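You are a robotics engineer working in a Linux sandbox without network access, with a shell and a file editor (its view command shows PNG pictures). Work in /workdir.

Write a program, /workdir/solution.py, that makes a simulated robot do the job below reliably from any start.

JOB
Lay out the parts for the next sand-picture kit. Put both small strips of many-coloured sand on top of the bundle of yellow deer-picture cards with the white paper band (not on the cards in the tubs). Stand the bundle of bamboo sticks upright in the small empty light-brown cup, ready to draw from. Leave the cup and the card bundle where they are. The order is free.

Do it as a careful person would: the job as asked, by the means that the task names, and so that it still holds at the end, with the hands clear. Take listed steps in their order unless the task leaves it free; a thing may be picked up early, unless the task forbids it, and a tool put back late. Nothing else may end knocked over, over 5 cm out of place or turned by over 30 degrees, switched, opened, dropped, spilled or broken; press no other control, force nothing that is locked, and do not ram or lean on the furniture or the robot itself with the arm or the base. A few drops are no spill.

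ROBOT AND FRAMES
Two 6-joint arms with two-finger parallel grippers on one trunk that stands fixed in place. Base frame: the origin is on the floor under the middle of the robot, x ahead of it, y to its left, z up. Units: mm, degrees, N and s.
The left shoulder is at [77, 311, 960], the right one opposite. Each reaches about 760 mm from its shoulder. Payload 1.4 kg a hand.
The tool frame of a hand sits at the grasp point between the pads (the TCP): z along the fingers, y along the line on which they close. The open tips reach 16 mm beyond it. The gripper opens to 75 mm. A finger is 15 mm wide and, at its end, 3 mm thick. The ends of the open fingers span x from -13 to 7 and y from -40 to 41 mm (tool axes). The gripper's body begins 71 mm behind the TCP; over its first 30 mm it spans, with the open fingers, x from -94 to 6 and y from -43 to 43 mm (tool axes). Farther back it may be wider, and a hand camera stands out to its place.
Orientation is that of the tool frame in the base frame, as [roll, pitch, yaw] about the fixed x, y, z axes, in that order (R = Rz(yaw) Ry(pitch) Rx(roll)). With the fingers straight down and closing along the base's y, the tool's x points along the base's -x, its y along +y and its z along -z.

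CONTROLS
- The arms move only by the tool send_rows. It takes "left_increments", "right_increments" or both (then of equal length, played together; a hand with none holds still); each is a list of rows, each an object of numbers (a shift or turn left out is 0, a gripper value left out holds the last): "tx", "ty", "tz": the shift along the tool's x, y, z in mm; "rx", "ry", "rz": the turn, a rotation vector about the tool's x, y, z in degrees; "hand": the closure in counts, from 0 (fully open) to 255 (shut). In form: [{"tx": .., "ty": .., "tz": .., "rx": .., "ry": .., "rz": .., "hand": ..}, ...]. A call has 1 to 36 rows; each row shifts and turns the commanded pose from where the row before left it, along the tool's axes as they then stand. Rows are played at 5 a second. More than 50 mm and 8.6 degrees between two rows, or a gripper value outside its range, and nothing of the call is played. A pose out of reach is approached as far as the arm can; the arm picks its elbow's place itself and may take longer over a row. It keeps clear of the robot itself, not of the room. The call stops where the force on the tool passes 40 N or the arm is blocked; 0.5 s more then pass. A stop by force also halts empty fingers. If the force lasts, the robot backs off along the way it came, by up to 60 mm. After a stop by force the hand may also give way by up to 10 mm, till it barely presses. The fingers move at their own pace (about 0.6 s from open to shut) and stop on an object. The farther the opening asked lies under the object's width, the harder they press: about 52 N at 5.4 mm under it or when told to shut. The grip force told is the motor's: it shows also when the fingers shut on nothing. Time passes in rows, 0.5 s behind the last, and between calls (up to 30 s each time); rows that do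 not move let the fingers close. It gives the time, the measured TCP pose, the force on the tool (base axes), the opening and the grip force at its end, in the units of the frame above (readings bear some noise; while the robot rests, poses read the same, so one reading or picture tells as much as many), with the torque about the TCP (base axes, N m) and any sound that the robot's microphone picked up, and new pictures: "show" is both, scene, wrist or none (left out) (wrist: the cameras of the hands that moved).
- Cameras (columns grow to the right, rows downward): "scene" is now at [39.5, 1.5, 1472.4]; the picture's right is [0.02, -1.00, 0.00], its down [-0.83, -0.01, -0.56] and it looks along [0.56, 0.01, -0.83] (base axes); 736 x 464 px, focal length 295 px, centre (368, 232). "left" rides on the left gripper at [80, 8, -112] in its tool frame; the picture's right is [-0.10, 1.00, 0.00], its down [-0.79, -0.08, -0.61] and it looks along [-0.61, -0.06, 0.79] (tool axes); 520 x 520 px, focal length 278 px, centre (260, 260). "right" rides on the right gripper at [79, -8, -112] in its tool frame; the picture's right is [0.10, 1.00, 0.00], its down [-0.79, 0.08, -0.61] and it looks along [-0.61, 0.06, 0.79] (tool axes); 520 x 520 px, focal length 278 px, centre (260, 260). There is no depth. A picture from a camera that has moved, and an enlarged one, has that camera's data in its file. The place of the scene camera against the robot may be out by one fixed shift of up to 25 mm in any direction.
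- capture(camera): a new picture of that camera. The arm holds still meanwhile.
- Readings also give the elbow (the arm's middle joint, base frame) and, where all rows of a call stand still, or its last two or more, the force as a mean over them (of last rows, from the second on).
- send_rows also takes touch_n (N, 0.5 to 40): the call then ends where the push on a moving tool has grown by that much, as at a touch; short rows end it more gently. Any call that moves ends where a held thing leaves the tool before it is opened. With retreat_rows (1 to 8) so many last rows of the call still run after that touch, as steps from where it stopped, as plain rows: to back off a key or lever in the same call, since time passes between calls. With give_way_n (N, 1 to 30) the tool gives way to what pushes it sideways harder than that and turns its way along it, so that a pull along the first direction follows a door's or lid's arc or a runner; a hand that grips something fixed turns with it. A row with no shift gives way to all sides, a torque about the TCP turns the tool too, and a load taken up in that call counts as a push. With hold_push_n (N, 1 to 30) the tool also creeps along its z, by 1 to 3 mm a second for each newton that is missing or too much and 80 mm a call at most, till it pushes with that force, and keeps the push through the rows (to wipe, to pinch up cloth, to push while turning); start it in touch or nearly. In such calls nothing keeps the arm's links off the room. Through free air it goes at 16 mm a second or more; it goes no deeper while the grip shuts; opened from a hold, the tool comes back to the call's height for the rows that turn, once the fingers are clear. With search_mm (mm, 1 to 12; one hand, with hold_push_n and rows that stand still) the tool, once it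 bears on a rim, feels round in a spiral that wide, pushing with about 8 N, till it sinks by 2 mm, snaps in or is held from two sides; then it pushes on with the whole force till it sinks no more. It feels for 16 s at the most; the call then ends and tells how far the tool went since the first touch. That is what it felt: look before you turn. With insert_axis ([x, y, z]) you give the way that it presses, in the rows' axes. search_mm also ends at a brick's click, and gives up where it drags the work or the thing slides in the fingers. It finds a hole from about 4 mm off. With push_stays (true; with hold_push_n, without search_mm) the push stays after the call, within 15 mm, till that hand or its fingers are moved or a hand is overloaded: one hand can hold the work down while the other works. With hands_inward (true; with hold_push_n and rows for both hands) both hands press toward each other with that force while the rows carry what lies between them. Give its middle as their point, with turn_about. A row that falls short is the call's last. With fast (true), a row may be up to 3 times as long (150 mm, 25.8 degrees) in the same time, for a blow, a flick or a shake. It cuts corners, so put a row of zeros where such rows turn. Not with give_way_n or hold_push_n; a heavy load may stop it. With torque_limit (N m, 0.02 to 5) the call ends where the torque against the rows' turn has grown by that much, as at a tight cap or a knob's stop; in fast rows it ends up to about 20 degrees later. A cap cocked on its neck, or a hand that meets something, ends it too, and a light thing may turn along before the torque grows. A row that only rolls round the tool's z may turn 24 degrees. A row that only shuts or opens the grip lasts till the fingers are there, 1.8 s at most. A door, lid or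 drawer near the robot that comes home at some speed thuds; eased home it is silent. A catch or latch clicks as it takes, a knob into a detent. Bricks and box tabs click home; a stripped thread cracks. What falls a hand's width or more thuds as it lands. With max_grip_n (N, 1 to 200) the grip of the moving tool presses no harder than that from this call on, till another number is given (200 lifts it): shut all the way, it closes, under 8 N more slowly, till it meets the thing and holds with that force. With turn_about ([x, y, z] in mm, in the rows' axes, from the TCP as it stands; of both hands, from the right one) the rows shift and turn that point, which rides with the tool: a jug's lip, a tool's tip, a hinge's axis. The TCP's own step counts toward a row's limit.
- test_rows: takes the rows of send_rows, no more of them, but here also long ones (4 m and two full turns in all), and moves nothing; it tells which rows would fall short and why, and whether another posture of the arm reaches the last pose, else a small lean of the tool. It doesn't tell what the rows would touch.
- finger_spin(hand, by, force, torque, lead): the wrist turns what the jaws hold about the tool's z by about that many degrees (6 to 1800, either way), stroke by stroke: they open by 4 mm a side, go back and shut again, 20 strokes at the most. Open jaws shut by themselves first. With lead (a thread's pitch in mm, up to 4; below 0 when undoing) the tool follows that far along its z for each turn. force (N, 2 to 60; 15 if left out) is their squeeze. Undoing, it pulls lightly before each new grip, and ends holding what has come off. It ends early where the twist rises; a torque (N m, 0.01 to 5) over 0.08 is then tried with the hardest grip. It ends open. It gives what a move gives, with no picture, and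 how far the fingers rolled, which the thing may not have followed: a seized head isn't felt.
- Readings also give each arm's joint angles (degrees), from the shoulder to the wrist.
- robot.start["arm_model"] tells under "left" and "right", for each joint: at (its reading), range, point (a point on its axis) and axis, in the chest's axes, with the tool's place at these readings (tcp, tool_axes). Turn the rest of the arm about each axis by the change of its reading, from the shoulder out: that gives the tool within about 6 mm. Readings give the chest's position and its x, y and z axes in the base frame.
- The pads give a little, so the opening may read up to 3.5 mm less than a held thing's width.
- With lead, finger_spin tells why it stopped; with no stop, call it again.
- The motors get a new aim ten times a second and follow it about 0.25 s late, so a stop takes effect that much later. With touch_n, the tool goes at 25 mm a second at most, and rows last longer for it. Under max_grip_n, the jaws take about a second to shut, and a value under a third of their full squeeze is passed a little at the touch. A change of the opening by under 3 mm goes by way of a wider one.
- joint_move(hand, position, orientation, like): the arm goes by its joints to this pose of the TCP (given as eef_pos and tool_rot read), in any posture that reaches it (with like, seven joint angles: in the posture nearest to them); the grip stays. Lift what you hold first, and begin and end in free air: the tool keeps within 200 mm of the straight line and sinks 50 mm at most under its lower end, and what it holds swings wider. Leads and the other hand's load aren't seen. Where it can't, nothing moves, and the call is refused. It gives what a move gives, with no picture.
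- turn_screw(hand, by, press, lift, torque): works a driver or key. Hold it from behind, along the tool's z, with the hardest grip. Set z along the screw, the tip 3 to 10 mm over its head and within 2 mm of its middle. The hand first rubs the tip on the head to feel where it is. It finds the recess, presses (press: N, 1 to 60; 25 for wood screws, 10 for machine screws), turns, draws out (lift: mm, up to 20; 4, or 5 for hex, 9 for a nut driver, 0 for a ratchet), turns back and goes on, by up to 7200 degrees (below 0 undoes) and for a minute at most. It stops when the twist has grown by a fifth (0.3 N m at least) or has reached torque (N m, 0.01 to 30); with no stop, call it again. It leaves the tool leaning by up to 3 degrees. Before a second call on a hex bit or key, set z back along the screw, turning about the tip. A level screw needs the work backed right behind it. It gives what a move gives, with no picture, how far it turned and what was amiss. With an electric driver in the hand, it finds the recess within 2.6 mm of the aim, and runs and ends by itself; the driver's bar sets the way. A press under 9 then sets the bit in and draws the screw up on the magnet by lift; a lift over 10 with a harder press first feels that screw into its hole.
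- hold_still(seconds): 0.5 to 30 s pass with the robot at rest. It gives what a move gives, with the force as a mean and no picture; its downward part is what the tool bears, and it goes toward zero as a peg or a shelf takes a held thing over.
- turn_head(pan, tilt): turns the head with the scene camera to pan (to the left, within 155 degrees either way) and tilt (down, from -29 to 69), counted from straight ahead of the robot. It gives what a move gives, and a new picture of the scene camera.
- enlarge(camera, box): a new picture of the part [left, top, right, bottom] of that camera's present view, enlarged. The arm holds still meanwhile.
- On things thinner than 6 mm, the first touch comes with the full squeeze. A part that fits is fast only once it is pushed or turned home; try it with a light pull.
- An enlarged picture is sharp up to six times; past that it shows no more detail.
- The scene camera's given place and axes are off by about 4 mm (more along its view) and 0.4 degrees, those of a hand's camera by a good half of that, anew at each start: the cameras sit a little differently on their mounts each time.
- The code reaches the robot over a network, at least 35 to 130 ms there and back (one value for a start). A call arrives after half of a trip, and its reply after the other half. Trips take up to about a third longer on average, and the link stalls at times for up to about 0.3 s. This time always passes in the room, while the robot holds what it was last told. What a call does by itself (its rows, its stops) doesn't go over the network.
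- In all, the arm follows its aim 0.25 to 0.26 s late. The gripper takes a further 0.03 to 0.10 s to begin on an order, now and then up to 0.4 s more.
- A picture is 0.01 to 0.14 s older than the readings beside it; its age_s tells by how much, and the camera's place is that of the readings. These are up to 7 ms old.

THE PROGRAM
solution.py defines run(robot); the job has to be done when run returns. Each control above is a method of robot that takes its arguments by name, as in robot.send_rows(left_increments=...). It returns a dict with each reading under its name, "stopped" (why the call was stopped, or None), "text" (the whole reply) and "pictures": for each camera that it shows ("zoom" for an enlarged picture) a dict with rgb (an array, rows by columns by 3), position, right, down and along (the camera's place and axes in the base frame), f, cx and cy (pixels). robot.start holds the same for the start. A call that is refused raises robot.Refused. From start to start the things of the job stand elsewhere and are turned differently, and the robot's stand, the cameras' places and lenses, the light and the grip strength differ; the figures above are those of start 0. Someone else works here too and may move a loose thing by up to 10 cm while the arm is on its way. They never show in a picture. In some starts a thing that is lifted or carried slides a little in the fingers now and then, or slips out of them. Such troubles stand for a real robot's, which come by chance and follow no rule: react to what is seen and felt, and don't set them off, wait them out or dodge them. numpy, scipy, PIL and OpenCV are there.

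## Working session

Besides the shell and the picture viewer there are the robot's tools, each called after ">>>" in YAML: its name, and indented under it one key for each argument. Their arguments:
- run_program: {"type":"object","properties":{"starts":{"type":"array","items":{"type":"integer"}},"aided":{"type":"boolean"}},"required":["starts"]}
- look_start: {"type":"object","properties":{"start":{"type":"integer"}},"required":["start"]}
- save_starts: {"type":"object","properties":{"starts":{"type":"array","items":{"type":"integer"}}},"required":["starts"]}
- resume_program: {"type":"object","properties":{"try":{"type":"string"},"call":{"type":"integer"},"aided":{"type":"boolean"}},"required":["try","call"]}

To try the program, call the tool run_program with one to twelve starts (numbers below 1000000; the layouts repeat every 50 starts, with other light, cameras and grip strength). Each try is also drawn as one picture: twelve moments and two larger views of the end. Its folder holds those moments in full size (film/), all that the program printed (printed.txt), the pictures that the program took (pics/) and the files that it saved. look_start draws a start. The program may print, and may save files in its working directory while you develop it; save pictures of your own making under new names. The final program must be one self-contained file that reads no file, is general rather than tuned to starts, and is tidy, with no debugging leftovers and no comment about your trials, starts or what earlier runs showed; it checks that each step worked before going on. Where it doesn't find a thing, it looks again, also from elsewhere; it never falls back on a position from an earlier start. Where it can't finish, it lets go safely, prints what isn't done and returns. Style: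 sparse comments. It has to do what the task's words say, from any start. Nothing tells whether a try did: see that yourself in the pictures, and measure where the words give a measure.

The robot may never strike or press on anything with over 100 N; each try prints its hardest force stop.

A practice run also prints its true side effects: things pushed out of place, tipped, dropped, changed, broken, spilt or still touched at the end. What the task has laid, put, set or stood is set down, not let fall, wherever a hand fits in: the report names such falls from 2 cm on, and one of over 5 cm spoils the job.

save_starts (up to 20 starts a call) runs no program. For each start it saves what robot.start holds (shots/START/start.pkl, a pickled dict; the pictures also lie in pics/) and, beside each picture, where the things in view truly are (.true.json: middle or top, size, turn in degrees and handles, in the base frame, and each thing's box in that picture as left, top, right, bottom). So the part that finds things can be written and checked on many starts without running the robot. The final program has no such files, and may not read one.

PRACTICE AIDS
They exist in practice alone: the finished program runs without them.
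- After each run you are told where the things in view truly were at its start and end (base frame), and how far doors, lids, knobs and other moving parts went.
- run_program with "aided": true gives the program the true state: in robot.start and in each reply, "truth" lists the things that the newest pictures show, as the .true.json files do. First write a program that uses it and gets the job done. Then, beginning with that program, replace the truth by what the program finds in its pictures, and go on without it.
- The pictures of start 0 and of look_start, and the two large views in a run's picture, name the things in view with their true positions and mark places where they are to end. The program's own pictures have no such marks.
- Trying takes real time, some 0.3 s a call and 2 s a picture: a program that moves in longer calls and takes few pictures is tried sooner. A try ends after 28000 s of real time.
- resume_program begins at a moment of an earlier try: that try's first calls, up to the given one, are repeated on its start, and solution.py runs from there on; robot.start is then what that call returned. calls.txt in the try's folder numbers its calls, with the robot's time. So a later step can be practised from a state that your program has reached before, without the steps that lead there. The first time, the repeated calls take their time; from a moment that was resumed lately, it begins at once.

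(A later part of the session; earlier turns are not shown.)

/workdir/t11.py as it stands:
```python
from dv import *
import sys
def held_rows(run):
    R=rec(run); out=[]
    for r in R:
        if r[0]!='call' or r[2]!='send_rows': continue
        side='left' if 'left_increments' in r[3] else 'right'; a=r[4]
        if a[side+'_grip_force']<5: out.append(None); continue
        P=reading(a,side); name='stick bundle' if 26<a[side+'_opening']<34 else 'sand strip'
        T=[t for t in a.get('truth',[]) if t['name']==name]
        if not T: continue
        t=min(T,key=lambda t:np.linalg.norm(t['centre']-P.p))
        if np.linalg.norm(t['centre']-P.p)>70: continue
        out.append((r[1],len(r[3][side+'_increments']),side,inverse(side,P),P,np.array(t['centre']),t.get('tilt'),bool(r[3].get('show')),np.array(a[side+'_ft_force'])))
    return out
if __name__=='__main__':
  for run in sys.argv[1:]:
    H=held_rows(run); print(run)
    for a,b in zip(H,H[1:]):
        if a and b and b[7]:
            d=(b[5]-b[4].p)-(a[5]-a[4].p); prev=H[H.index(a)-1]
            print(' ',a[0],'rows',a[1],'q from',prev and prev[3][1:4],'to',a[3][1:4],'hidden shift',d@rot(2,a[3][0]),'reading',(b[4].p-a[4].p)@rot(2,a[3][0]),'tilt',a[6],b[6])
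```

```bash
cd /workdir && cat src/d_plan.py src/e_job.py src/z_dev.py
```

```text
@dataclass(frozen=True)
class Grasp:
    """How a hand takes a strip: turned against the strip's length, leaning, and off its middle."""
    turn: float
    lean: float
    slide: float = 0.0
    skew: float = 0.0
    spare: float = 20.0

    @property
    def width(self):
        return STRIP[0] if self.turn % 180 else STRIP[1]

    @property
    def opening(self):
        return min(self.width + self.spare, OPEN)

    @property
    def cost(self):
        awkward = (self.lean / 22) ** 2 * (3 if self.lean < 0 else 1)
        return awkward + 2.5 * (self.turn % 180 > 0) + abs(self.slide) / 8 + abs(self.skew) / 6 + (20 - self.spare) / 6

    def pose(self, strip):
        point = strip.foot + strip.axes[:, 0] * self.slide + 0.5 * UP
        return fingertips_at(point, strip.heading + self.turn + self.skew, self.lean)

    def load(self, strip):
        return replace(self, skew=0).pose(strip).grips(strip)


STRIP_GRASPS = sorted(
    (Grasp(turning, lean, slide, skew, spare)
     for turning in (0, 90, 180, 270) for lean in (-25, -18, -10, 0, 8, 15, 21, 27, 32, 36, 40, 43, 46)
     for slide in ((0,) if turning % 180 else (0, -13, 13))
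     for skew in ((0, -6, 6) if turning % 180 else (0, -10, 10, -20, 20)) for spare in (20, 12)),
    key=lambda g: g.cost)


def tightness(arm, pose, opening, ignore, lift=16.0, need=2.0):
    """A cost for working at this pose and just above it; infinite if the arm cannot."""
    leeway = min(arm.leeway(p) for p in (pose, pose.shifted(lift), pose.shifted(lift, 40)))
    if leeway < 0:
        return np.inf
    room = min(arm.clearance(p, opening, ignore) for p in (pose, pose.shifted(lift)))
    return np.inf if room < need else max(8 - leeway, 0) / 4 + max(9 - room, 0) / 2


def strip_gap(a, b):
    return min(distance_to(s, t.foot + solid_points("strip") @ t.axes.T).min() for s, t in ((a, b), (b, a)))


def card_slots(cards):
    """(cost, strip pose) for places on the cards, best first."""
    slots = []
    for angle in range(0, 180, 15):
        reach = abs(rot(2, angle)[:2, :2]) @ STRIP[:2] / 2
        for u in (0, -14, 14, -21, 21, -28, 28, -38, 38):
            for v in (0, -9, 9, -18, 18):
                margin = (CARDS[:2] / 2 - np.abs([u, v]) - reach).min()
                if margin > 3:
                    foot = cards.foot + cards.axes @ [u, v, CARDS[2]]
                    cost = max(11 - margin, 0) / 3 + abs(angle - 90) / 90 + np.hypot(u, v) / 60
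                    slots.append((cost, Thing("strip", foot, cards.axes @ rot(2, angle))))
    return sorted(slots, key=lambda slot: slot[0])


def free_slots(scene, strip, another_follows):
    """Slots clear of the strip that lies on the cards, or leaving half of them to the one that follows."""
    lying = [s for s in scene.strips if s is not strip and s.foot[2] > TABLE + 10]
    slots = []
    for cost, slot in card_slots(scene.cards):
        gap = min((strip_gap(slot, s) for s in lying), default=99)
        if another_follows:
            corners = scene.cards.local(slot.points)[:, :2]
            gap = min(gap, 2 * max(corners.min(0).max(), -corners.max(0).min()))
        if gap > 6:
            slots.append((cost + max(16 - gap, 0) / 4, slot))
    return sorted(slots, key=lambda slot: slot[0])


def pose_for(load, goal):
    """The hand pose that brings a held thing to the goal."""
    R = goal.axes @ load.axes.T
    return Pose(goal.foot - R @ load.foot, R)


def best_lay(arm, load, width, slots, ignore=()):
    """(cost, goal) of the best slot for a held strip, either way round."""
    choice = np.inf, None
    for cost, slot in slots:
        if cost >= choice[0]:
            break
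        for half_turn in (0, 180):
            goal = replace(slot, axes=slot.axes @ rot(2, half_turn))
            pose = pose_for(load, goal).shifted(1)
            total = cost + tightness(arm, pose, width + 10, (*ignore, arm.scene.cards), need=1.0)
            if total < choice[0]:
                choice = total, goal
    return choice


def plan_strip(arms, strip, slots):
    """(cost, arm, grasp) for taking the strip so that the same hand can lay it in one of the slots."""
    choice, lays = (np.inf, None, None), {}
    for grasp in STRIP_GRASPS:
        if grasp.cost >= choice[0]:
            break
        for arm in arms:
            ignore = [strip] + [arm.scene.cards] * int(strip.foot[2] > TABLE + 10)
            cost = grasp.cost + tightness(arm, grasp.pose(strip), grasp.opening, ignore)
            if cost < choice[0]:
                key = arm.side, grasp.width, grasp.lean, grasp.slide * np.cos(np.radians(grasp.turn))
                if key not in lays:
                    lays[key] = best_lay(arm, grasp.load(strip), grasp.width, slots, [strip])[0]
                cost += lays[key] - slots[0][0] + apart(SHOULDER[arm.side], strip.foot) / 1000
                if cost < choice[0]:
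                    choice = cost, arm, grasp
    return choice


GRIP_HEIGHT = 49.0


def sticks_grasp(sticks, heading, lean):
    return fingertips_at(sticks.foot + GRIP_HEIGHT * UP, heading, lean)


def headings_around(arm, p):
    """(cost, heading) with the heading straight out from the shoulder first."""
    return [(abs(d) / 60, heading_of(p - SHOULDER[arm.side]) + d) for d in sorted(range(-105, 106, 15), key=abs)]


def upright_at(foot, load, heading):
    """The hand pose that stands the held sticks on that foot point, its fingers closing across heading."""
    axis = load.axes[:, 2]
    across = np.array([0, 1.0, 0]) - axis * axis[1]
    across /= np.linalg.norm(across)
    R = rot(2, heading) @ np.array([np.cross(across, axis), across, axis])
    return Pose(foot - R @ load.foot, R)


def best_stand(arm, load, foot, ignore):
    """(cost, heading) for lowering the held sticks from over the cup's rim onto the foot point."""
    costs = [(cost + tightness(arm, upright_at(foot, load, heading), STICKS_WIDTH + 14, ignore, lift=CUP_HEIGHT + 10), heading)
             for cost, heading in headings_around(arm, foot)]
    return min(costs)


def plan_sticks(arms, sticks, foot):
    """(cost, arm, heading, lean) for taking the upright sticks so that the same hand can stand them at foot."""
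    choice = np.inf, None, None, None
    for lean in (0, 8, -8, 16, -16, 24, 30, 36, 42, 48):
        for arm in arms:
            base = (lean / 25) ** 2 + apart(SHOULDER[arm.side], sticks.foot) / 1000
            if base < choice[0]:
                take, heading = min((cost + tightness(arm, sticks_grasp(sticks, h, lean), 60, [sticks], lift=30, need=4), h)
                                    for cost, h in headings_around(arm, sticks.foot))
                if base + take < choice[0]:
                    load = sticks_grasp(sticks, heading, lean).grips(sticks)
                    cost = base + take + best_stand(arm, load, foot, (sticks, arm.scene.cup))[0]
                    if cost < choice[0]:
                        choice = cost, arm, heading, lean
    return choice


def overlook(arm, point, heading):
    """A pose from which the hand camera sees the point, as nearly as possible at that heading."""
    for lean, d in sorted(((lean, d) for lean in range(0, 41, 10) for d in range(-180, 180, 20)),
                          key=lambda option: 2 * option[0] + abs(option[1])):
        R = rot(2, heading + d) @ rot(1, 180 - lean)
        pose = Pose(point - R @ [-20, 0, 150], R)
        if arm.leeway(pose) > 4 and arm.clearance(pose, OPEN, floor=True) > 30:
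            return pose
    raise Setback(f"the {arm.side} hand cannot look there")


class Job:
    def __init__(self, robot):
        self.link, self.scene = Link(robot), Scene()
        self.arms = [Arm(self.link, side, self.scene) for side in SHOULDER]

    def scene_view(self):
        """The head camera's picture at twice its resolution."""
        picture = self.link.call("turn_head", pan=0, tilt=62)["pictures"]["scene"]
        h, w = (size // 2 for size in picture["rgb"].shape[:2])
        parts = [[self.link.call("enlarge", camera="scene", box=[x, y, x + w, y + h])["pictures"]["zoom"]
                  for x in (0, w)] for y in (0, h)]
        rgb = np.vstack([np.hstack([part["rgb"] for part in row]) for row in parts])
        view = View({**picture, "rgb": rgb, **{key: parts[0][0][key] for key in ("f", "cx", "cy")}})
        view.cover = view.silhouette(grid(*(PLATE + [[150, 0, 0], [12, 0, 0]]).T))
        self.link.tiles = self.link.tiles or Tiles(view)
        return view.moved(*self.link.tiles.correction)

    def survey(self):
        for arm in self.arms:
            arm.park()
        view, scene = self.scene_view(), self.scene
        scene.cards, scene.cup, scene.sticks = find_cards(view), find_cup(view), find_sticks(view)
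        scene.strips = find_strips(view, scene.cards)
        scene.map_clutter(view)

    def strip_again(self, view, strip):
        found = min(find_strips(view, self.scene.cards), key=lambda s: apart(s.foot, strip.foot), default=None)
        if found is None or apart(found.foot, strip.foot) > 14 or abs(wrap(found.heading - strip.heading)) > 14:
            raise Setback("the strip is not where it was")
        strip.foot, strip.axes = found.foot, found.axes

    def take_strip(self, strip, slots):
        _, arm, grasp = plan_strip(self.arms, strip, slots)
        if arm is None:
            raise Setback("no hand can take the strip")
        arm.travel(overlook(arm, strip.foot, strip.heading + grasp.turn), OPEN)
        self.strip_again(arm.look(), strip)
        _, arm, grasp = plan_strip([arm], strip, slots)
        if arm is None:
            raise Setback("no hand can take the strip")
        arm.travel(arm.above(grasp.pose(strip), 40))
        self.strip_again(arm.look(), strip)
        arm.set_opening(grasp.opening)
        arm.settle(grasp.pose(strip).shifted(13), 2, 4)
        if arm.lower(grasp.pose(strip).shifted(-1.5)) > 5:
            raise Setback("the fingers did not get down beside the strip")
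        if not arm.grip(15, grasp.width - 6, grasp.width + 4):
            raise Setback("the fingers missed the strip")
        self.scene.strips.remove(strip)
        arm.load = grasp.load(strip)
        arm.lift(36)
        return arm

    def lay_strip(self, strip, another_follows):
        scene = self.scene
        arm = self.take_strip(strip, free_slots(scene, strip, another_follows))
        arm.look()
        _, goal = best_lay(arm, arm.load, arm.held_width, free_slots(scene, strip, another_follows))
        arm.travel(arm.above(pose_for(arm.load, goal), 34))
        view = arm.look()
        scene.cards = find_cards(view) or scene.cards
        _, goal = best_lay(arm, arm.load, arm.held_width, free_slots(scene, strip, another_follows))
        pose = pose_for(arm.load, goal)
        arm.settle(pose.shifted(14), 2, 3)
        arm.lower(pose.shifted(-1))
        arm.load = None
        arm.set_opening(arm.held_width + 11)
        arm.lift(36)
        arm.look()

    def sticks_again(self, view):
        found = find_sticks(view)
        if found is None or not found.upright or apart(found.foot, self.scene.sticks.foot) > 14:
            raise Setback("the sticks are not where they were")
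        self.scene.sticks = found

    def stand_sticks(self):
        scene = self.scene
        _, arm, heading, lean = plan_sticks(self.arms, scene.sticks, scene.cup.foot + CUP_FLOOR * UP)
        arm.travel(overlook(arm, scene.sticks.middle, heading), OPEN)
        self.sticks_again(arm.look())
        arm.travel(arm.above(sticks_grasp(scene.sticks, heading, lean), 48))
        self.sticks_again(arm.look())
        pose = sticks_grasp(scene.sticks, heading, lean)
        arm.settle(pose.shifted(28), 2, 3)
        arm.lower(pose)
        arm.settle(pose)
        if not arm.grip(20, 22, 36):
            raise Setback("the fingers missed the sticks")
        arm.load, scene.sticks = arm.pose.grips(scene.sticks), None
        arm.look()
        arm.lift(36)
        arm.look()
        foot = scene.cup.foot + CUP_FLOOR * UP
        _, heading = best_stand(arm, arm.load, foot, [scene.cup])
        arm.travel(arm.above(upright_at(foot, arm.load, heading), CUP_HEIGHT + 22))
        view = arm.look()
        scene.cup = find_cup(view) or scene.cup
        pose = upright_at(scene.cup.foot + CUP_FLOOR * UP, arm.load, heading)
        arm.settle(pose.shifted(CUP_HEIGHT + 6))
        arm.look()
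        arm.lower(pose.shifted(-1))
        arm.look()
        arm.load = None
        arm.set_opening(arm.held_width + 14)
        arm.lift(45)
        arm.look()

    def loose_strips(self):
        return [s for s in self.scene.strips if not on_cards(self.scene.cards, s.points, -2)]

    def sticks_done(self):
        sticks, cup = self.scene.sticks, self.scene.cup
        return sticks is not None and cup is not None and sticks.upright and apart(sticks.foot, cup.foot) < 12

    def work(self):
        for _ in range(8):
            try:
                self.survey()
                loose = self.loose_strips()
                if not self.sticks_done() and self.scene.sticks is not None and self.scene.sticks.upright:
                    self.stand_sticks()
                elif loose:
                    self.lay_strip(loose[0], len(loose) > 1)
                else:
                    return
            except Setback as setback:
                print(setback)
                for arm in self.arms:
                    if arm.load is not None:
                        return
                    if arm.pose.p[2] < TABLE + 100:
                        arm.set_opening(min(arm.opening + 12, OPEN))
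                        arm.lift(40)


def run(robot):
    Job(robot).work()


# ---- development logging (not part of the final file)
import pickle, sys, traceback, time as _time
np.set_printoptions(precision=1, suppress=True, linewidth=220)
_LOG = open("log.txt", "w"); _REC = []; _N = [0]; _TRUTH = {}
def log(*a):
    print(*a, file=_LOG, flush=True)
def _strip(reply):
    r = {k: v for k, v in reply.items() if k != "pictures"}
    r["pictures"] = {c: {k: v for k, v in p.items() if k != "rgb"} for c, p in (reply.get("pictures") or {}).items()}
    return r
def _who():
    return ">".join(f.name for f in traceback.extract_stack()[:-2] if f.name not in ("wrapped", "_call", "send", "run", "<module>") and "solution" in f.filename)
_call0 = Link.call
def _call(self, name, **a):
    _N[0] += 1
    try:
        r = _call0(self, name, **a)
    except Setback as e:
        log(_N[0], "REFUSED", e); _N[0] -= 1
        raise
    _REC.append(("call", _N[0], name, a, _strip(r)))
    if r.get("stopped"):
        log(_N[0], "STOPPED", r["stopped"])
    if "sound" in r.get("text", "") or "microphone" in r.get("text", ""):
        log(_N[0], "SOUND", [l for l in r["text"].splitlines() if "sound" in l or "microphone" in l])
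    for t in r.get("truth") or []:
        if "centre" in t and t["name"] in ("sand strip", "card bundle", "stick bundle", "stick cup"):
            log("      truth", t["name"], t["centre"], t.get("yaw"), t.get("tilt")) if name == "send_rows" and a.get("show") or name == "turn_head" else None
    return r
Link.call = _call
_JOB = [None]
def _show(t):
    return None if t is None else f"{t.kind} {t.foot} h{t.heading:.0f} z{t.axes[:, 2] * 100} sc{t.score:.2f} seen{t.seen:.2f}"
def _wrap(owner, name, after):
    f = getattr(owner, name) if owner else globals()[name]
    def wrapped(*a, **k):
        t0 = _time.process_time()
        try:
            r = f(*a, **k)
        except Setback as e:
            if not getattr(e, "logged", 0):
                log("  !! SETBACK in", name, e); e.logged = 1
            raise
        after(r, a, _time.process_time() - t0)
        return r
    setattr(owner, name, wrapped) if owner else globals().__setitem__(name, wrapped)
_wrap(Job, "__init__", lambda r, a, dt: _JOB.__setitem__(0, a[0]))
def _view_rec(v):
    return dict(position=v.position, right=v.axes[:, 0], down=v.axes[:, 1], along=v.axes[:, 2], f=v.f, cx=v.centre[0], cy=v.centre[1])
def _looked(v, a, dt):
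    arm = a[0]
    log(f"{_N[0]:3d} look#{sum(r[0] == 'look' for r in _REC)} o{arm.opening:.1f} aligned={arm.aligned} off{arm.offsets} p{arm.pose.p} shift{np.median(arm.shifts, 0) if arm.shifts else None} n{len(arm.shifts)} {dt:.1f}s")
    T = lambda t: None if t is None else (t.kind, t.foot, t.axes)
    _REC.append(("look", _N[0], arm.side, _view_rec(v), (arm.pose.p, arm.pose.R), T(arm.load), arm.opening, _who(), [T(t) for t in arm.scene.things]))
_wrap(Arm, "look", _looked)
def _moved(r, a, dt):
    arm = a[0]; P = arm.pose; low = min((P.p + P.R @ [x, 0, TIP])[2] for x in (-7, 5.5)) - TABLE
    err = P.p - arm.pose_at(a[1][-1]).p
    _REC.append(("move", _N[0], _who(), err, a[1][-1] - arm.joints, arm.joints))
    log(f"{_N[0]:3d} t{arm.link.readings['clock']:.0f} {arm.side[0]} {_who()[5:][-40:]:40s} via{len(a[1]) - 1} p{P.p} err{err} tip{low:.1f} F{np.array(arm.read('ft_force'))} o{arm.opening:.1f}")
_wrap(Arm, "move", _moved)
_wrap(Arm, "grip", lambda r, a, dt: log(f"    grip {r} o{a[0].opening:.1f}"))
_wrap(Job, "scene_view", lambda v, a, dt: _REC.append(("scene", _N[0], _view_rec(v))))
for _n in ("find_cards", "find_cup", "find_sticks", "held_sticks", "held_strip"):
    if _n in globals():
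        _wrap(None, _n, lambda r, a, dt, n=_n: log("    ", n, _show(r), f"{dt:.1f}s"))
_wrap(None, "find_strips", lambda r, a, dt: log("     find_strips", [_show(t) for t in r]))
_wrap(None, "plan_strip", lambda r, a, dt: log(f"     plan_strip {r[0]:.1f}", r[1] and r[1].side, r[2], f"{dt:.1f}s"))
_wrap(None, "plan_sticks", lambda r, a, dt: log(f"     plan_sticks {r[0]:.1f}", r[1] and r[1].side, r[2:], f"{dt:.1f}s"))
for _n in [n for n, f in vars(Job).items() if callable(f) and n not in ("__init__", "scene_view")]:
    _wrap(Job, _n, lambda r, a, dt: None)
_run0 = run
def run(robot):
    try:
        _run0(robot)
    except Exception:
        log(traceback.format_exc()); print("EXC", traceback.format_exc()[-400:])
    finally:
        pickle.dump(_REC, open("rec.pkl", "wb"))
```

```bash
cd /workdir && cat src/b_see.py
```

```text
class View:
    """A picture with its camera's pose and its colour masks."""

    def __init__(self, picture):
        self.rgb, self.f = picture["rgb"], picture["f"]
        self.centre = np.array([picture["cx"], picture["cy"]], float)
        self.position = np.array(picture["position"], float)
        self.axes = np.stack([picture["right"], picture["down"], picture["along"]], 1)
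        self.cover = False

    def moved(self, R, t):
        view = copy.copy(self)
        view.position, view.axes = R @ self.position + t, R @ self.axes
        return view

    def rays(self, uv):
        xy = (np.asarray(uv, float) - self.centre) / self.f
        return xy @ self.axes[:, :2].T + self.axes[:, 2]

    def on_plane(self, uv, z):
        d = self.rays(uv)
        return self.position + d * ((z - self.position[2]) / np.minimum(d[..., 2:], -0.02))

    def project(self, p):
        d = (np.asarray(p, float) - self.position) @ self.axes
        return self.centre + self.f * d[..., :2] / np.maximum(d[..., 2:], 5.0)

    def pixel_size(self, p):
        return max((p - self.position) @ self.axes[:, 2], 5.0) / self.f

    def shows(self, points):
        """The share of the points that lie in the picture and behind no dark part of the robot."""
        u, v = np.atleast_2d(self.project(points)).astype(int).T
        h, w = self.hidden.shape
        inside = (u >= 0) & (u < w) & (v >= 0) & (v < h)
        return np.mean(inside & ~self.hidden[v.clip(0, h - 1), u.clip(0, w - 1)])

    @cached_property
    def hsv(self):
        """Hue, saturation and brightness, with the white tiles as the reference."""
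        image = cv2.GaussianBlur(self.rgb.astype(np.float32), (0, 0), 0.8)
        sample = image[::4, ::4].reshape(-1, 3)
        top, low = sample.max(1), sample.min(1)
        pale = sample[(low > 85) & (top < 252) & (top - low < 0.18 * top)]
        white = np.median(pale / pale.mean(1, keepdims=True), 0) * np.median(pale) if len(pale) > 50 else 180.0
        return cv2.split(cv2.cvtColor((image / white).astype(np.float32), cv2.COLOR_RGB2HSV))

    def colour(self, hue, spread, low, high=1.0, bright=0.2):
        h, s, v = self.hsv
        return (abs(wrap(h - hue)) < spread) & (s > low) & (s <= high) & (v > bright)

    @cached_property
    def hidden(self):
        _, s, v = self.hsv
        return morph(((v < 0.47) & (s < 0.22)) | (v < 0.12), cv2.MORPH_OPEN, 3) | self.cover

    def silhouette(self, points):
        hull = cv2.convexHull(np.rint(self.project(points).clip(-5000, 5000) - 0.5).astype(np.int32))
        return cv2.fillConvexPoly(np.zeros(self.rgb.shape[:2], np.uint8), hull, 1) > 0

    @cached_property
    def joints(self):
        """Sub-pixel points on thin dark lines between pale areas, and the lines' directions."""
        grey = cv2.GaussianBlur(np.log(self.rgb.astype(np.float32).mean(2) + 8), (0, 0), 1.5)
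        gx, gy, gxx, gyy, gxy = (cv2.Sobel(grey, -1, i, j, scale=0.125 * (i + j))
                                 for i, j in ((1, 0), (0, 1), (2, 0), (0, 2), (1, 1)))
        across = 0.5 * np.arctan2(2 * gxy, gxx - gyy)
        curve = (gxx + gyy) / 2 + np.hypot((gxx - gyy) / 2, gxy)
        nx, ny = np.cos(across), np.sin(across)
        shift = -(gx * nx + gy * ny) / np.maximum(curve, 1e-6)
        ridge = (curve > 0.004) & (abs(shift * nx) <= 0.55) & (abs(shift * ny) <= 0.55)
        v, u = np.nonzero(np.pad(ridge[7:-7, 7:-7], 7))
        normal = np.stack([nx[v, u], ny[v, u]], 1)
        uv = np.stack([u, v], 1) + normal * shift[v, u, None] + 0.5
        _, sat, val = self.hsv
        a, b = (tuple((uv + side * 5.5 * normal).astype(int).T[::-1]) for side in (1, -1))
        pale = (np.maximum(sat[a], sat[b]) < 0.14) & (val[a] > 0.48) & (abs(val[a] - val[b]) < 0.12 * val[a])
        return uv[pale], normal[pale] @ [[0, 1], [-1, 0]]


def morph(mask, operation, radius):
    size = 2 * int(round(radius)) + 1
    kernel = cv2.getStructuringElement(cv2.MORPH_ELLIPSE, (size, size))
    return cv2.morphologyEx(mask.astype(np.uint8), operation, kernel) > 0


def joints_on_table(view, within):
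    uv, along = view.joints
    p = view.on_plane(uv, TABLE)
    d = view.on_plane(uv + along, TABLE) - p
    near = np.linalg.norm(p[:, :2] - view.position[:2], axis=1) < within
    return uv[near], p[near], np.degrees(np.arctan2(d[near, 1], d[near, 0]))


def robust_fit(residuals, x, mean, information, scales, noise=1.0):
    """Gauss-Newton with a prior and outlier weights that tighten; gives x and its information."""
    for scale in scales:
        for _ in range(3):
            r = residuals(x)
            J = np.stack([(residuals(x + step) - r) / 1e-3 for step in np.eye(len(x)) * 1e-3], 1)
            w = (abs(J).max(1) < 500) / (1 + (r / scale) ** 2) ** 2 / (noise * scale) ** 2
            H = J.T @ (J * w[:, None]) + information
            x = x - np.linalg.solve(H, J.T @ (w * r) + information @ (x - mean))
    return x, H


class Tiles:
    """The lattice of tile joints as the scene camera sees it, and that camera's tilt and height."""

    def __init__(self, view):
        uv, p, direction = joints_on_table(view, 1000)
        angle = np.degrees(np.angle(np.exp(4j * np.radians(direction)).sum())) / 4
        for _ in range(3):
            off = wrap(direction - angle, 90)
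            angle += np.median(off[abs(off) < 6])
        uv, p, direction = (a[abs(off) < 6] for a in (uv, p, direction))
        _, self.angle, self.phase, scale = max(
            self.vote(view, p, direction, a, s) for a in (angle, angle + 90) for s in np.arange(0.95, 1.05, 0.005))
        family = self.family(direction)

        def residuals(x):
            self.angle, self.phase = x[0], x[1:3]
            R = turn([x[3], x[4], 0])
            self.correction = R, view.position - R @ view.position + x[5] * UP
            return self.misfit(view.moved(*self.correction), uv, family)

        x = np.array([self.angle, *self.phase, 0, 0, (scale - 1) * (view.position[2] - TABLE)])
        x, _ = robust_fit(residuals, x, x, np.diag(np.array([2, 20, 20, 0.4, 0.4, 10]) ** -2.0), (3, 1.5, 0.7), 5)
        good = abs(residuals(x)) < 1.2
        p = view.moved(*self.correction).on_plane(uv, TABLE)[:, :2]
        self.seen = []
        for k in (0, 1):
            points = p[good & (family == k)]
            dense = cKDTree(points).query_ball_point(points, 25, return_length=True) >= 12
            self.seen.append(cKDTree(points[dense]))

    @staticmethod
    def vote(view, p, direction, angle, scale):
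        coordinates = (view.position + (p - view.position) * scale) @ rot(2, angle)
        family = (abs(wrap(direction - angle, 180)) < 45).astype(int)
        total, phase = 0, []
        for k in (0, 1):
            counts = np.histogram(coordinates[family == k, k] % TILE[k], 120, (0, TILE[k]))[0]
            counts = sum(np.roll(counts, i) * (3 - abs(i)) for i in range(-2, 3))
            total += counts.max()
            phase.append((counts.argmax() + 0.5) * TILE[k] / 120)
        return total, angle, tuple(phase), scale

    def family(self, direction):
        return (abs(wrap(direction - self.angle, 180)) < 45).astype(int)

    def misfit(self, view, uv, family):
        """Pixel distances of points from the nearest joint of their family."""
        normal = rot(2, self.angle).T[family]
        d = view.on_plane(uv, TABLE) - view.position
        off = wrap(((d + view.position) * normal).sum(1) - np.asarray(self.phase)[family], TILE[family])
        return off * view.f / np.linalg.norm(d, axis=1) * -d[:, 2] / np.hypot(d[:, 2], (d * normal).sum(1))

    def align(self, view_at, mean, covariance):
        """The parameters with which view_at(parameters) fits the joints best, or None."""
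        information, results = np.linalg.inv(covariance), []
        for scales in ((25, 12, 6, 3), (8, 4, 2)):
            x = mean
            for gate, steps in ((60, scales), (15, (2, 1))):
                uv, p, direction = joints_on_table(view_at(x), 700)
                family = self.family(direction)
                distance = np.choose(family, [tree.query(p[:, :2])[0] for tree in self.seen])
                keep = (distance < gate) & (abs(wrap(direction - self.angle, 90)) < gate / 4 + 2)
                uv, family = uv[keep], family[keep]
                if len(uv) < 60:
                    break
                x, H = robust_fit(lambda y: self.misfit(view_at(y), uv, family), x, mean, information, steps, 4)
            else:
                good = abs(self.misfit(view_at(x), uv, family)) < 1.5
                surprise = (x - mean) @ information @ (x - mean)
                if good.sum() > 100 and surprise < 60:
                    results.append((good.sum() - surprise, x, np.linalg.inv(H)))
        return max(results, key=lambda r: r[0])[1:] if results else None


@dataclass(eq=False)
class Thing:
    """A thing's foot point and axes; round things have their axis as z."""
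    kind: str
    foot: np.ndarray
    axes: np.ndarray
    score: float = 1.0
    seen: float = 1.0

    @property
    def heading(self):
        return heading_of(self.axes[:, 0])

    @property
    def upright(self):
        return self.axes[2, 2] > 0.8

    @property
    def middle(self):
        return self.foot + self.axes[:, 2] * SHAPES[self.kind][:, 2].max() / 2

    @property
    def points(self):
        return self.foot + SHAPES[self.kind] @ self.axes.T

    def local(self, p):
        return (p - self.foot) @ self.axes


def box_shape(size):
    return np.array([[x, y, z] for x in (-0.5, 0.5) for y in (-0.5, 0.5) for z in (0, 1)]) * size


def round_shape(profile):
    return np.array([level(a) * r + z * UP for z, r in profile for a in range(0, 360, 15)])


SHAPES = {"cards": box_shape(CARDS), "strip": box_shape(STRIP), "cup": round_shape(CUP), "sticks": round_shape(STICKS)}


def standing(kind, x):
    return Thing(kind, np.array([x[0], x[1], TABLE]), rot(2, x[2] if len(x) > 2 else 0))


def lying_sticks(x):
    axes = rot(2, x[2]) @ rot(1, 88)
    return Thing("sticks", np.array([x[0], x[1], TABLE + 14]) - axes[:, 2] * STICKS[-1][0] / 2, axes)


def in_reach(p):
    return p[0] > 0 and min(apart(p, s) for s in SHOULDER.values()) < REACH


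class Patch:
    """A coloured patch of a view, to be matched with a thing's silhouette."""

    def __init__(self, view, mask, hidden):
        self.view, self.mask = view, mask
        self.hidden = morph(hidden, cv2.MORPH_DILATE, 3)
        self.hidden[:2] = self.hidden[-2:] = self.hidden[:, :2] = self.hidden[:, -2:] = True
        contours = cv2.findContours(mask.astype(np.uint8), cv2.RETR_EXTERNAL, cv2.CHAIN_APPROX_NONE)[0]
        edge = np.vstack(contours)[:, 0] if contours else np.zeros((0, 2), int)
        edge = edge[~self.hidden[edge[:, 1], edge[:, 0]]]
        self.edge = edge[::len(edge) // 250 + 1] + 0.5

    def hull(self, thing):
        uv = self.view.project(thing.points)
        return uv[cv2.convexHull(uv.astype(np.float32), returnPoints=False)[:, 0]]

    def misfit(self, thing):
        """How far each edge point lies outside the silhouette, in mm."""
        hull = self.hull(thing)
        normal = (np.roll(hull, -1, 0) - hull) @ [[0, -1], [1, 0]]
        normal /= np.linalg.norm(normal, axis=1, keepdims=True) + 1e-9
        outside = (self.edge @ normal.T - (hull * normal).sum(1)).max(1) + 0.5
        return outside * self.view.pixel_size(thing.middle)

    def rate(self, thing):
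        """The thing with its overlap score and the share of it that is in view."""
        model, free = self.view.silhouette(thing.points), ~self.hidden
        area = cv2.contourArea(self.hull(thing).astype(np.float32))
        score = (model & self.mask & free).sum() / max(((model | self.mask) & free).sum(), 1)
        return replace(thing, score=score, seen=(model & free).sum() / max(area, 1))

    def fit(self, make, starts):
        found = []
        for x in starts if len(self.edge) > 15 else ():
            for scale in (4, 1):
                x = least_squares(lambda y: self.misfit(make(y)), x, loss="cauchy", f_scale=scale, max_nfev=25).x
            found.append(self.rate(make(x)))
        return found


def blobs(view, mask, z, smallest, largest):
    """Connected parts of a mask whose area at height z is within bounds: (place, label), and the labels."""
    count, labels, stats, centres = cv2.connectedComponentsWithStats(mask.astype(np.uint8))
    parts = []
    for i in range(1, count):
        p = view.on_plane(centres[i] + 0.5, z)
        if stats[i, 4] >= 5 and smallest < stats[i, 4] * view.pixel_size(p) ** 2 < largest and in_reach(p):
            parts.append((p, i))
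    return parts, labels


def filled(mask):
    contours = cv2.findContours(mask.astype(np.uint8), cv2.RETR_EXTERNAL, cv2.CHAIN_APPROX_SIMPLE)[0]
    return cv2.drawContours(np.zeros(mask.shape, np.uint8), contours, -1, 1, -1) > 0


def best(things, least):
    things = [t for t in things if t.score > least and t.seen > 0.12]
    return max(things, key=lambda t: t.score + 0.1 * t.seen, default=None)


def find_cards(view, cover=False):
    top = TABLE + CARDS[2]
    yellow = morph(view.colour(59, 13, 0.16, bright=0.12), cv2.MORPH_OPEN, 1)
    pods = morph(view.colour(59, 180, 0.25) & ~view.colour(59, 16, 0), cv2.MORPH_DILATE, 1)
    parts, labels = blobs(view, yellow, top, 15, 16000)
    found = []
    for seed, _ in blobs(view, yellow, top, 500, 16000)[0]:
        if any(apart(seed, t.foot) < 50 and t.score > 0.8 for t in found):
            continue
        mask = np.isin(labels, [i for p, i in parts if apart(p, seed) < 100])
        v, u = np.nonzero(mask)
        hull = cv2.convexHull(np.stack([u, v], 1).astype(np.int32))
        solid = cv2.fillConvexPoly(np.zeros(mask.shape, np.uint8), hull, 1) > 0
        patch = Patch(view, solid, view.hidden | cover)
        rim = morph(mask, cv2.MORPH_DILATE, 1.5)
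        patch.edge = patch.edge[rim[tuple(patch.edge.astype(int).T[::-1])]]
        flat = view.on_plane(hull[:, 0] + 0.5, top)[:, :2]
        edges = np.roll(flat, -1, 0) - flat
        longest = edges[np.argsort(-np.linalg.norm(edges, axis=1))[:3]]
        starts = []
        for heading in {round(heading_of(e) / 5) * 5 % 90 + quarter for e in longest for quarter in (0, 90)}:
            axes = rot(2, heading)[:2, :2]
            low, high = (flat @ axes).min(0), (flat @ axes).max(0)
            options = [{a + s / 2, b - s / 2} if b - a < s - 10 else {(a + b) / 2} for a, b, s in zip(low, high, CARDS)]
            starts += [[*(axes @ [a, b]), heading] for a in options[0] for b in options[1]]
        starts.sort(key=lambda x: -patch.rate(standing("cards", x)).score)
        for cards in patch.fit(lambda x: standing("cards", x), starts[:4]):
            band = cards.foot + np.array([[x, y, CARDS[2]] for x in (-6, 6) for y in range(-32, 33, 4)]) @ cards.axes.T
            u, v = view.project(band).astype(int).clip(0, np.array(mask.shape[::-1]) - 1).T
            in_view = ~(patch.hidden | pods)[v, u]
            if in_view.sum() < 8 or mask[v, u][in_view].mean() < 0.4:
                found.append(cards)
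    return best(found, 0.75)


def wood_mask(view, size):
    """The bamboo's strong orange-brown, with the gaps between single sticks closed."""
    mask = view.colour(24, 22, 0.44, bright=0.1)
    return filled(morph(morph(mask, cv2.MORPH_CLOSE, 1.2 / size), cv2.MORPH_OPEN, max(1.5 / size, 1)))


def near_size(view):
    return (view.position[2] - TABLE - 30) * 1.1 / view.f


def find_sticks(view):
    parts, labels = blobs(view, wood_mask(view, near_size(view)), TABLE + 30, 300, 4000)
    found = []
    for p, i in parts:
        patch = Patch(view, labels == i, view.hidden)
        found += patch.fit(lambda x: standing("sticks", x), [p[:2]])
        v, u = np.nonzero(patch.mask)
        flat = view.on_plane(np.stack([u, v], 1), TABLE + 14)
        axis = np.linalg.eigh(np.cov(flat[:, :2].T))[1][:, 1]
        red = view.colour(4, 11, 0.45, bright=0.1)[v, u]
        if red.sum() > 3 and (flat[red].mean(0) - flat.mean(0))[:2] @ axis < 0:
            axis = -axis
        lying = patch.fit(lying_sticks, [[*flat.mean(0)[:2], heading_of(axis)]])
        found += [replace(t, score=t.score - 0.03) for t in lying]
    return best(found, 0.7)


def find_cup(view, cover=False):
    size = near_size(view)
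    wood = morph(wood_mask(view, size), cv2.MORPH_DILATE, 2.5 / size)
    brown = view.colour(27, 13, 0.115, 0.5, 0.3) & ~wood
    brown = filled(morph(morph(brown, cv2.MORPH_OPEN, max(0.8 / size, 1)), cv2.MORPH_CLOSE, 2 / size))
    parts, labels = blobs(view, brown, TABLE + 24, 120, 5000)
    foreign = morph(view.colour(27, 180, 0.2) & ~view.colour(27, 15, 0), cv2.MORPH_OPEN, 2)
    found = []
    for seed, _ in blobs(view, brown, TABLE + 24, 400, 5000)[0]:
        mask = np.isin(labels, [i for p, i in parts if apart(p, seed) < 45])
        found += Patch(view, mask, view.hidden | wood | foreign | cover).fit(lambda x: standing("cup", x), [seed[:2]])
    parts, labels = blobs(view, filled(brown | wood), TABLE + 24, 1200, 5000)
    for seed, i in parts:
        full = Patch(view, labels == i, view.hidden | foreign | cover).fit(lambda x: standing("cup", x), [seed[:2]])
        found += [replace(cup, score=cup.score - 0.1) for cup in full]
    return best(found, 0.72)


def on_cards(cards, p, margin=0.0):
    return cards is not None and bool(np.all(abs(cards.local(p)[..., :2]) < CARDS[:2] / 2 - margin))


def pod_rows(view, z):
    """Pixels of the red, green and blue pod of every strip that lies at about that height."""
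    masks = (morph(view.colour(hue, spread, 0.25), cv2.MORPH_CLOSE, 3) for hue, spread in ((354, 16), (132, 24), (218, 18)))
    red, green, blue = ([p for p, _ in blobs(view, mask, z, 14, 450)[0]] for mask in masks)
    rows = []
    for g in green:
        pairs = [(np.linalg.norm((r + 2 * b) / 3 - g) + abs(apart(r, b) - 3 * POD_PITCH) / 3, r, b)
                 for r in red if apart(r, g) < 40 for b in blue if apart(b, g) < 22]
        error, r, b = min(pairs, key=lambda pair: pair[0], default=(np.inf, None, None))
        if error < 6:
            rows.append(view.project(np.array([r, g, b])))
    return rows


def strip_at(view, row, z):
    r, g, b = view.on_plane(row, z + 3.5)
    middle = 0.43 * r + 0.21 * g + 0.36 * b
    return Thing("strip", np.array([middle[0], middle[1], z]), rot(2, heading_of(b - r)), apart(r, b) / 3 / POD_PITCH)


def find_strips(view, cards):
    """Strips on the bare counter or on the card bundle; those in a finished kit are left out."""
    strips = []
    for row in pod_rows(view, TABLE + 12):
        strip = strip_at(view, row, TABLE + CARDS[2])
        if not on_cards(cards, strip.foot):
            strip = strip_at(view, row, TABLE)
            ring = strip.foot + np.array([level(a) * [36, 20, 0] for a in range(0, 360, 15)]) @ strip.axes.T
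            u, v = view.project(ring).astype(int).clip(0, np.array(view.rgb.shape[1::-1]) - 1).T
            beside_cards = cards is not None and apart(cards.foot, strip.foot) < 110
            if view.colour(56, 16, 0.12)[v, u].mean() > 0.4 and not beside_cards:
                continue
        strips.append(strip)
    return strips


def camera_shift(view, p, R):
    """How far the hand camera sits from its given place (tool axes), judged by the open fingertips."""
    grey = cv2.GaussianBlur(view.rgb.astype(np.float32).mean(2), (0, 0), 0.7)
    xs, ys = np.arange(-8, 19, 0.1), np.arange(27.5, 50, 0.1)
    x, y = np.meshgrid(xs, ys, indexing="ij")
    tips = []
    for sign in (1, -1):
        uv = view.project(p + np.stack([x, sign * y, np.full(x.shape, TIP)], -1) @ R.T) - 0.5
        image = cv2.remap(grey, uv.astype(np.float32), None, cv2.INTER_LINEAR)
        dark, light = np.percentile(image, [5, 70])
        labels = cv2.connectedComponents((image < (dark + light) / 2).astype(np.uint8))[1]
        if light < 1.8 * dark or not labels[0].any():
            return None
        finger = labels == np.bincount(labels[0][labels[0] > 0]).argmax()
        end = np.nonzero(finger.sum(1) > 10)[0].max(initial=0)
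        band = finger[max(end - 40, 0):end - 15]
        if not 50 < end < len(xs) - 5 or abs(band.sum(1).mean() - 50) > 8:
            return None
        tips.append([xs[end], sign * ys[np.nonzero(band)[1]].mean(), TIP])
    a, b = np.array(tips)
    if abs(a[0] - b[0]) > 1.3:
        return None
    camera = (view.position - p) @ R
    return np.array([5.7, 0, TIP]) - camera - ((a + b) / 2 - camera) * 80.9 / (a[1] - b[1])
```

```bash
cd /workdir && tail -45 runs/013_start1/log.txt | cut -c1-230; cat dv.py; cat summ.py
```

```text
     find_strips ['strip [274.7 485.8 760. ] h8 z[  0.   0. 100.] sc1.01 seen1.00', 'strip [204.6 293.5 780. ] h-70 z[  0.   0. 100.] sc0.99 seen1.00']
     plan_strip 6.8 left Grasp(turn=90, lean=-18, slide=0, skew=0, spare=20) 2.5s
 72 t107 l lay_strip>take_strip>travel              via0 p[278.7 464.2 908.1] err[ 1.2 -1.7 -1.9] tip132.1 F[-1.3  1.   2.3] o74.4
      truth sand strip [291.0, 474.0, 763.0] 8.0 0
      truth card bundle [199.0, 278.0, 770.0] 16.0 0
      truth sand strip [222.0, 284.0, 783.0] -73.0 0
      truth stick bundle [441.0, 162.0, 796.0] 112.0 0
      truth stick cup [442.0, 162.0, 784.0] 27.0 0
 73 look#13 o74.4 aligned=True off[  0.3   0.3  -0.7   0.1  -1.2  -2.1 -19.8   7.6  -2.7] p[278.3 463.7 906.5] shift[ 7.7  0.  -5.8] n5 0.4s
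     find_strips ['strip [274.7 486.  760. ] h8 z[  0.   0. 100.] sc0.99 seen1.00']
     plan_strip 6.7 left Grasp(turn=90, lean=-18, slide=0, skew=0, spare=20) 2.9s
 74 t113 l lay_strip>take_strip>travel              via0 p[274.7 488.5 818.5] err[0.3 0.5 0.6] tip41.1 F[-2.  -4.2  1.5] o74.4
      truth sand strip [291.0, 474.0, 763.0] 8.0 0
      truth card bundle [199.0, 278.0, 770.0] 16.0 0
      truth sand strip [222.0, 284.0, 783.0] -73.0 0
      truth stick bundle [441.0, 162.0, 796.0] 112.0 0
      truth stick cup [442.0, 162.0, 784.0] 27.0 0
 75 look#14 o74.4 aligned=True off[ -0.3   0.4  -0.9   0.1  -1.   -2.  -19.3   7.9  -3.7] p[277.8 487.4 817.4] shift[ 7.7  0.  -5.8] n5 0.3s
     find_strips ['strip [274.5 486.2 760. ] h8 z[  0.   0. 100.] sc1.00 seen1.00']
 77 t116 l lay_strip>take_strip>settle>line         via0 p[273.1 485.8 791.3] err[-1.1 -2.3  0.4] tip13.9 F[ 0.6 -0.1  2.6] o74.4
 78 t117 l lay_strip>take_strip>settle>line         via0 p[273.5 486.8 791. ] err[-0.7 -1.3  0.1] tip13.6 F[-0.2  0.3 -0.5] o74.4
 79 t118 l lay_strip>take_strip>lower>line          via0 p[273.6 487.2 781.2] err[-0.6 -1.   0.2] tip3.9 F[ 0.7 -0.9  0.7] o74.4
 80 t119 l lay_strip>take_strip>lower>line          via0 p[273.8 487.2 776.7] err[-0.4 -1.   0.3] tip-0.7 F[1.5 3.9 1.1] o74.3
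    grip True o51.3
 83 t124 l lay_strip>take_strip>lift                via1 p[275.1 487.7 814.5] err[0.7 0.5 2. ] tip37.1 F[-0.2  0.5 -2.6] o51.3
      truth sand strip [292.0, 475.0, 800.0] 8.0 0
      truth card bundle [199.0, 278.0, 770.0] 16.0 0
      truth sand strip [222.0, 284.0, 783.0] -73.0 0
      truth stick bundle [441.0, 162.0, 796.0] 112.0 0
      truth stick cup [442.0, 162.0, 784.0] 27.0 0
 84 look#15 o51.3 aligned=True off[ -0.2   0.5  -0.9   0.2  -1.   -2.1 -19.4   8.   -3.7] p[274.8 487.7 814.2] shift[ 7.7  0.  -5.8] n5 0.3s
 85 t128 l lay_strip>travel                         via0 p[170.4 283.8 833.1] err[2.8 2.3 1.3] tip55.8 F[ 3.   0.9 -0.9] o51.3
      truth sand strip [187.0, 277.0, 820.0] -71.0 2
      truth card bundle [199.0, 278.0, 770.0] 16.0 0
      truth sand strip [222.0, 284.0, 783.0] -73.0 0
      truth stick bundle [441.0, 162.0, 796.0] 112.0 0
      truth stick cup [442.0, 162.0, 784.0] 27.0 0
 86 look#16 o51.3 aligned=True off[ -0.3   0.1  -0.6  -0.5  -1.6  -2.5 -19.3   9.5  -2.3] p[171.8 286.7 833.5] shift[ 7.7  0.  -5.8] n5 0.2s
     find_cards None 0.3s
 87 t130 l lay_strip>settle>line                    via0 p[172.1 286.5 827.9] err[ 4.6  5.1 16.1] tip50.6 F[ 0.2 -0.9  2.8] o51.3
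 88 t132 l lay_strip>settle>line                    via0 p[171.8 287.2 829.8] err[ 4.2  5.7 18. ] tip52.5 F[ 0.5 -0.4  1.6] o51.3
 89 t134 l lay_strip>settle>line                    via0 p[172.4 286.4 830.4] err[ 4.8  5.  18.5] tip53.1 F[-0.1  1.6  1.8] o51.3
 90 t135 l lay_strip>settle>line                    via0 p[172.  287.3 831.2] err[ 4.4  5.9 19.4] tip53.9 F[1.2 1.9 1.6] o51.3
 91 t137 l lay_strip>settle>line                    via0 p[171.8 287.4 832.7] err[ 4.3  6.  20.8] tip55.3 F[0.4 0.2 0.8] o51.3
  !! SETBACK in lay_strip the left hand does not settle
import pickle,glob,json,os,numpy as np,cv2
from lib import *
np.set_printoptions(precision=1,suppress=True,linewidth=220)
def rec(run): return pickle.load(open(f'/workdir/runs/{run}/rec.pkl','rb'))
def pics(run):
    return sorted(glob.glob(f'/workdir/runs/{run}/pics/*.png'))
def rgb(f): return cv2.imread(f)[:,:,::-1].copy()
def looks(run):
    R=rec(run); fs=[f for f in pics(run) if f.endswith(('left.png','right.png')) and '/000_' not in f]
    L=[r for r in R if r[0]=='look']; out=[]
    T=lambda t: None if t is None else Thing(*t)
    for r,f in zip(L,fs):
        out.append(dict(n=r[1],side=r[2],view=View({**r[3],'rgb':rgb(f)}),pose=Pose(*r[4]),load=T(r[5]),opening=r[6],who=r[7],things=[T(t) for t in r[8]],file=f))
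    return out
def scenes(run):
    R=rec(run); fs=[f for f in pics(run) if f.endswith('zoom.png')]; out=[]
    for i,r in enumerate([r for r in R if r[0]=='scene']):
        z=[rgb(f) for f in fs[4*i:4*i+4]]
        v=View({**r[2],'rgb':np.vstack([np.hstack(z[:2]),np.hstack(z[2:])])}); v.cover=v.silhouette(grid(*(PLATE + [[150, 0, 0], [12, 0, 0]]).T)); out.append(v)
    return out
def reading(r,side):
    return Pose(np.array(r[side+'_eef_pos']),Rotation.from_euler('xyz',r[side+'_tool_rot'],degrees=True).as_matrix())
def lagdata(run,side):
    s=int(run.split('start')[1]); st=pickle.load(open(f'/workdir/shots/{s%50}/start.pkl','rb'))
    cmd=reading(st,side); out=[]
    for r in rec(run):
        if r[0]=='call' and r[2]=='send_rows' and side+'_increments' in r[3]:
            for x in r[3][side+'_increments']:
                g=lambda *k:np.array([x.get(i,0) for i in k])
                cmd=Pose(cmd.p+cmd.R@g('tx','ty','tz'),cmd.R@turn(g('rx','ry','rz')))
            out.append((r[1],inverse(side,cmd),inverse(side,reading(r[4],side)),r[4]['stopped']))
    return out
import sys,re
from t11 import *
for run in sys.argv[1:]:
    run=run.strip('/').split('/')[-1]; txt=open(f'runs/{run}/log.txt').read().splitlines(); print('==',run)
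    for i,l in enumerate(txt):
        if re.search('SETBACK|STOPPED|SOUND|REFUSED|Traceback|Error|aligned=False|grip False',l): print('  ',l[:220])
    H=held_rows(run); first=None; s=''
    for a,b in zip(H,H[1:]):
        if a is None and b is not None: first=b; last=(b[5]-b[4].p)@b[4].R; lt=b[6]
        if a and b:
            rel=(b[5]-b[4].p)@b[4].R
            if np.linalg.norm(rel-last)>3 or abs(b[6]-lt)>2: print('   held change at',b[0],rel-last,'tilt',lt,'->',b[6],'J3 %.0f'%b[3][2],'look' if b[7] else '')
            last,lt=rel,b[6]
```

```bash
cd /workdir && ls runs/013_start1 runs/013_start1/film; tail -12 runs/013_start1/calls.txt | cut -c1-300
```

```text
runs/013_start1:
calls.txt
film
film.png
log.txt
pics
printed.txt
rec.pkl
solution.py

runs/013_start1/film:
00_0s.png
01_10s.png
02_24s.png
03_43s.png
04_55s.png
05_61s.png
06_72s.png
07_86s.png
08_99s.png
09_114s.png
10_128s.png
11_137s.png
80 119.0 s send_rows
81 121.4 s send_rows
82 122.2 s send_rows
83 123.9 s send_rows
84 124.7 s send_rows
85 128.1 s send_rows
86 128.8 s send_rows
87 130.3 s send_rows
88 131.9 s send_rows
89 133.5 s send_rows
90 135.1 s send_rows
91 136.7 s send_rows
```

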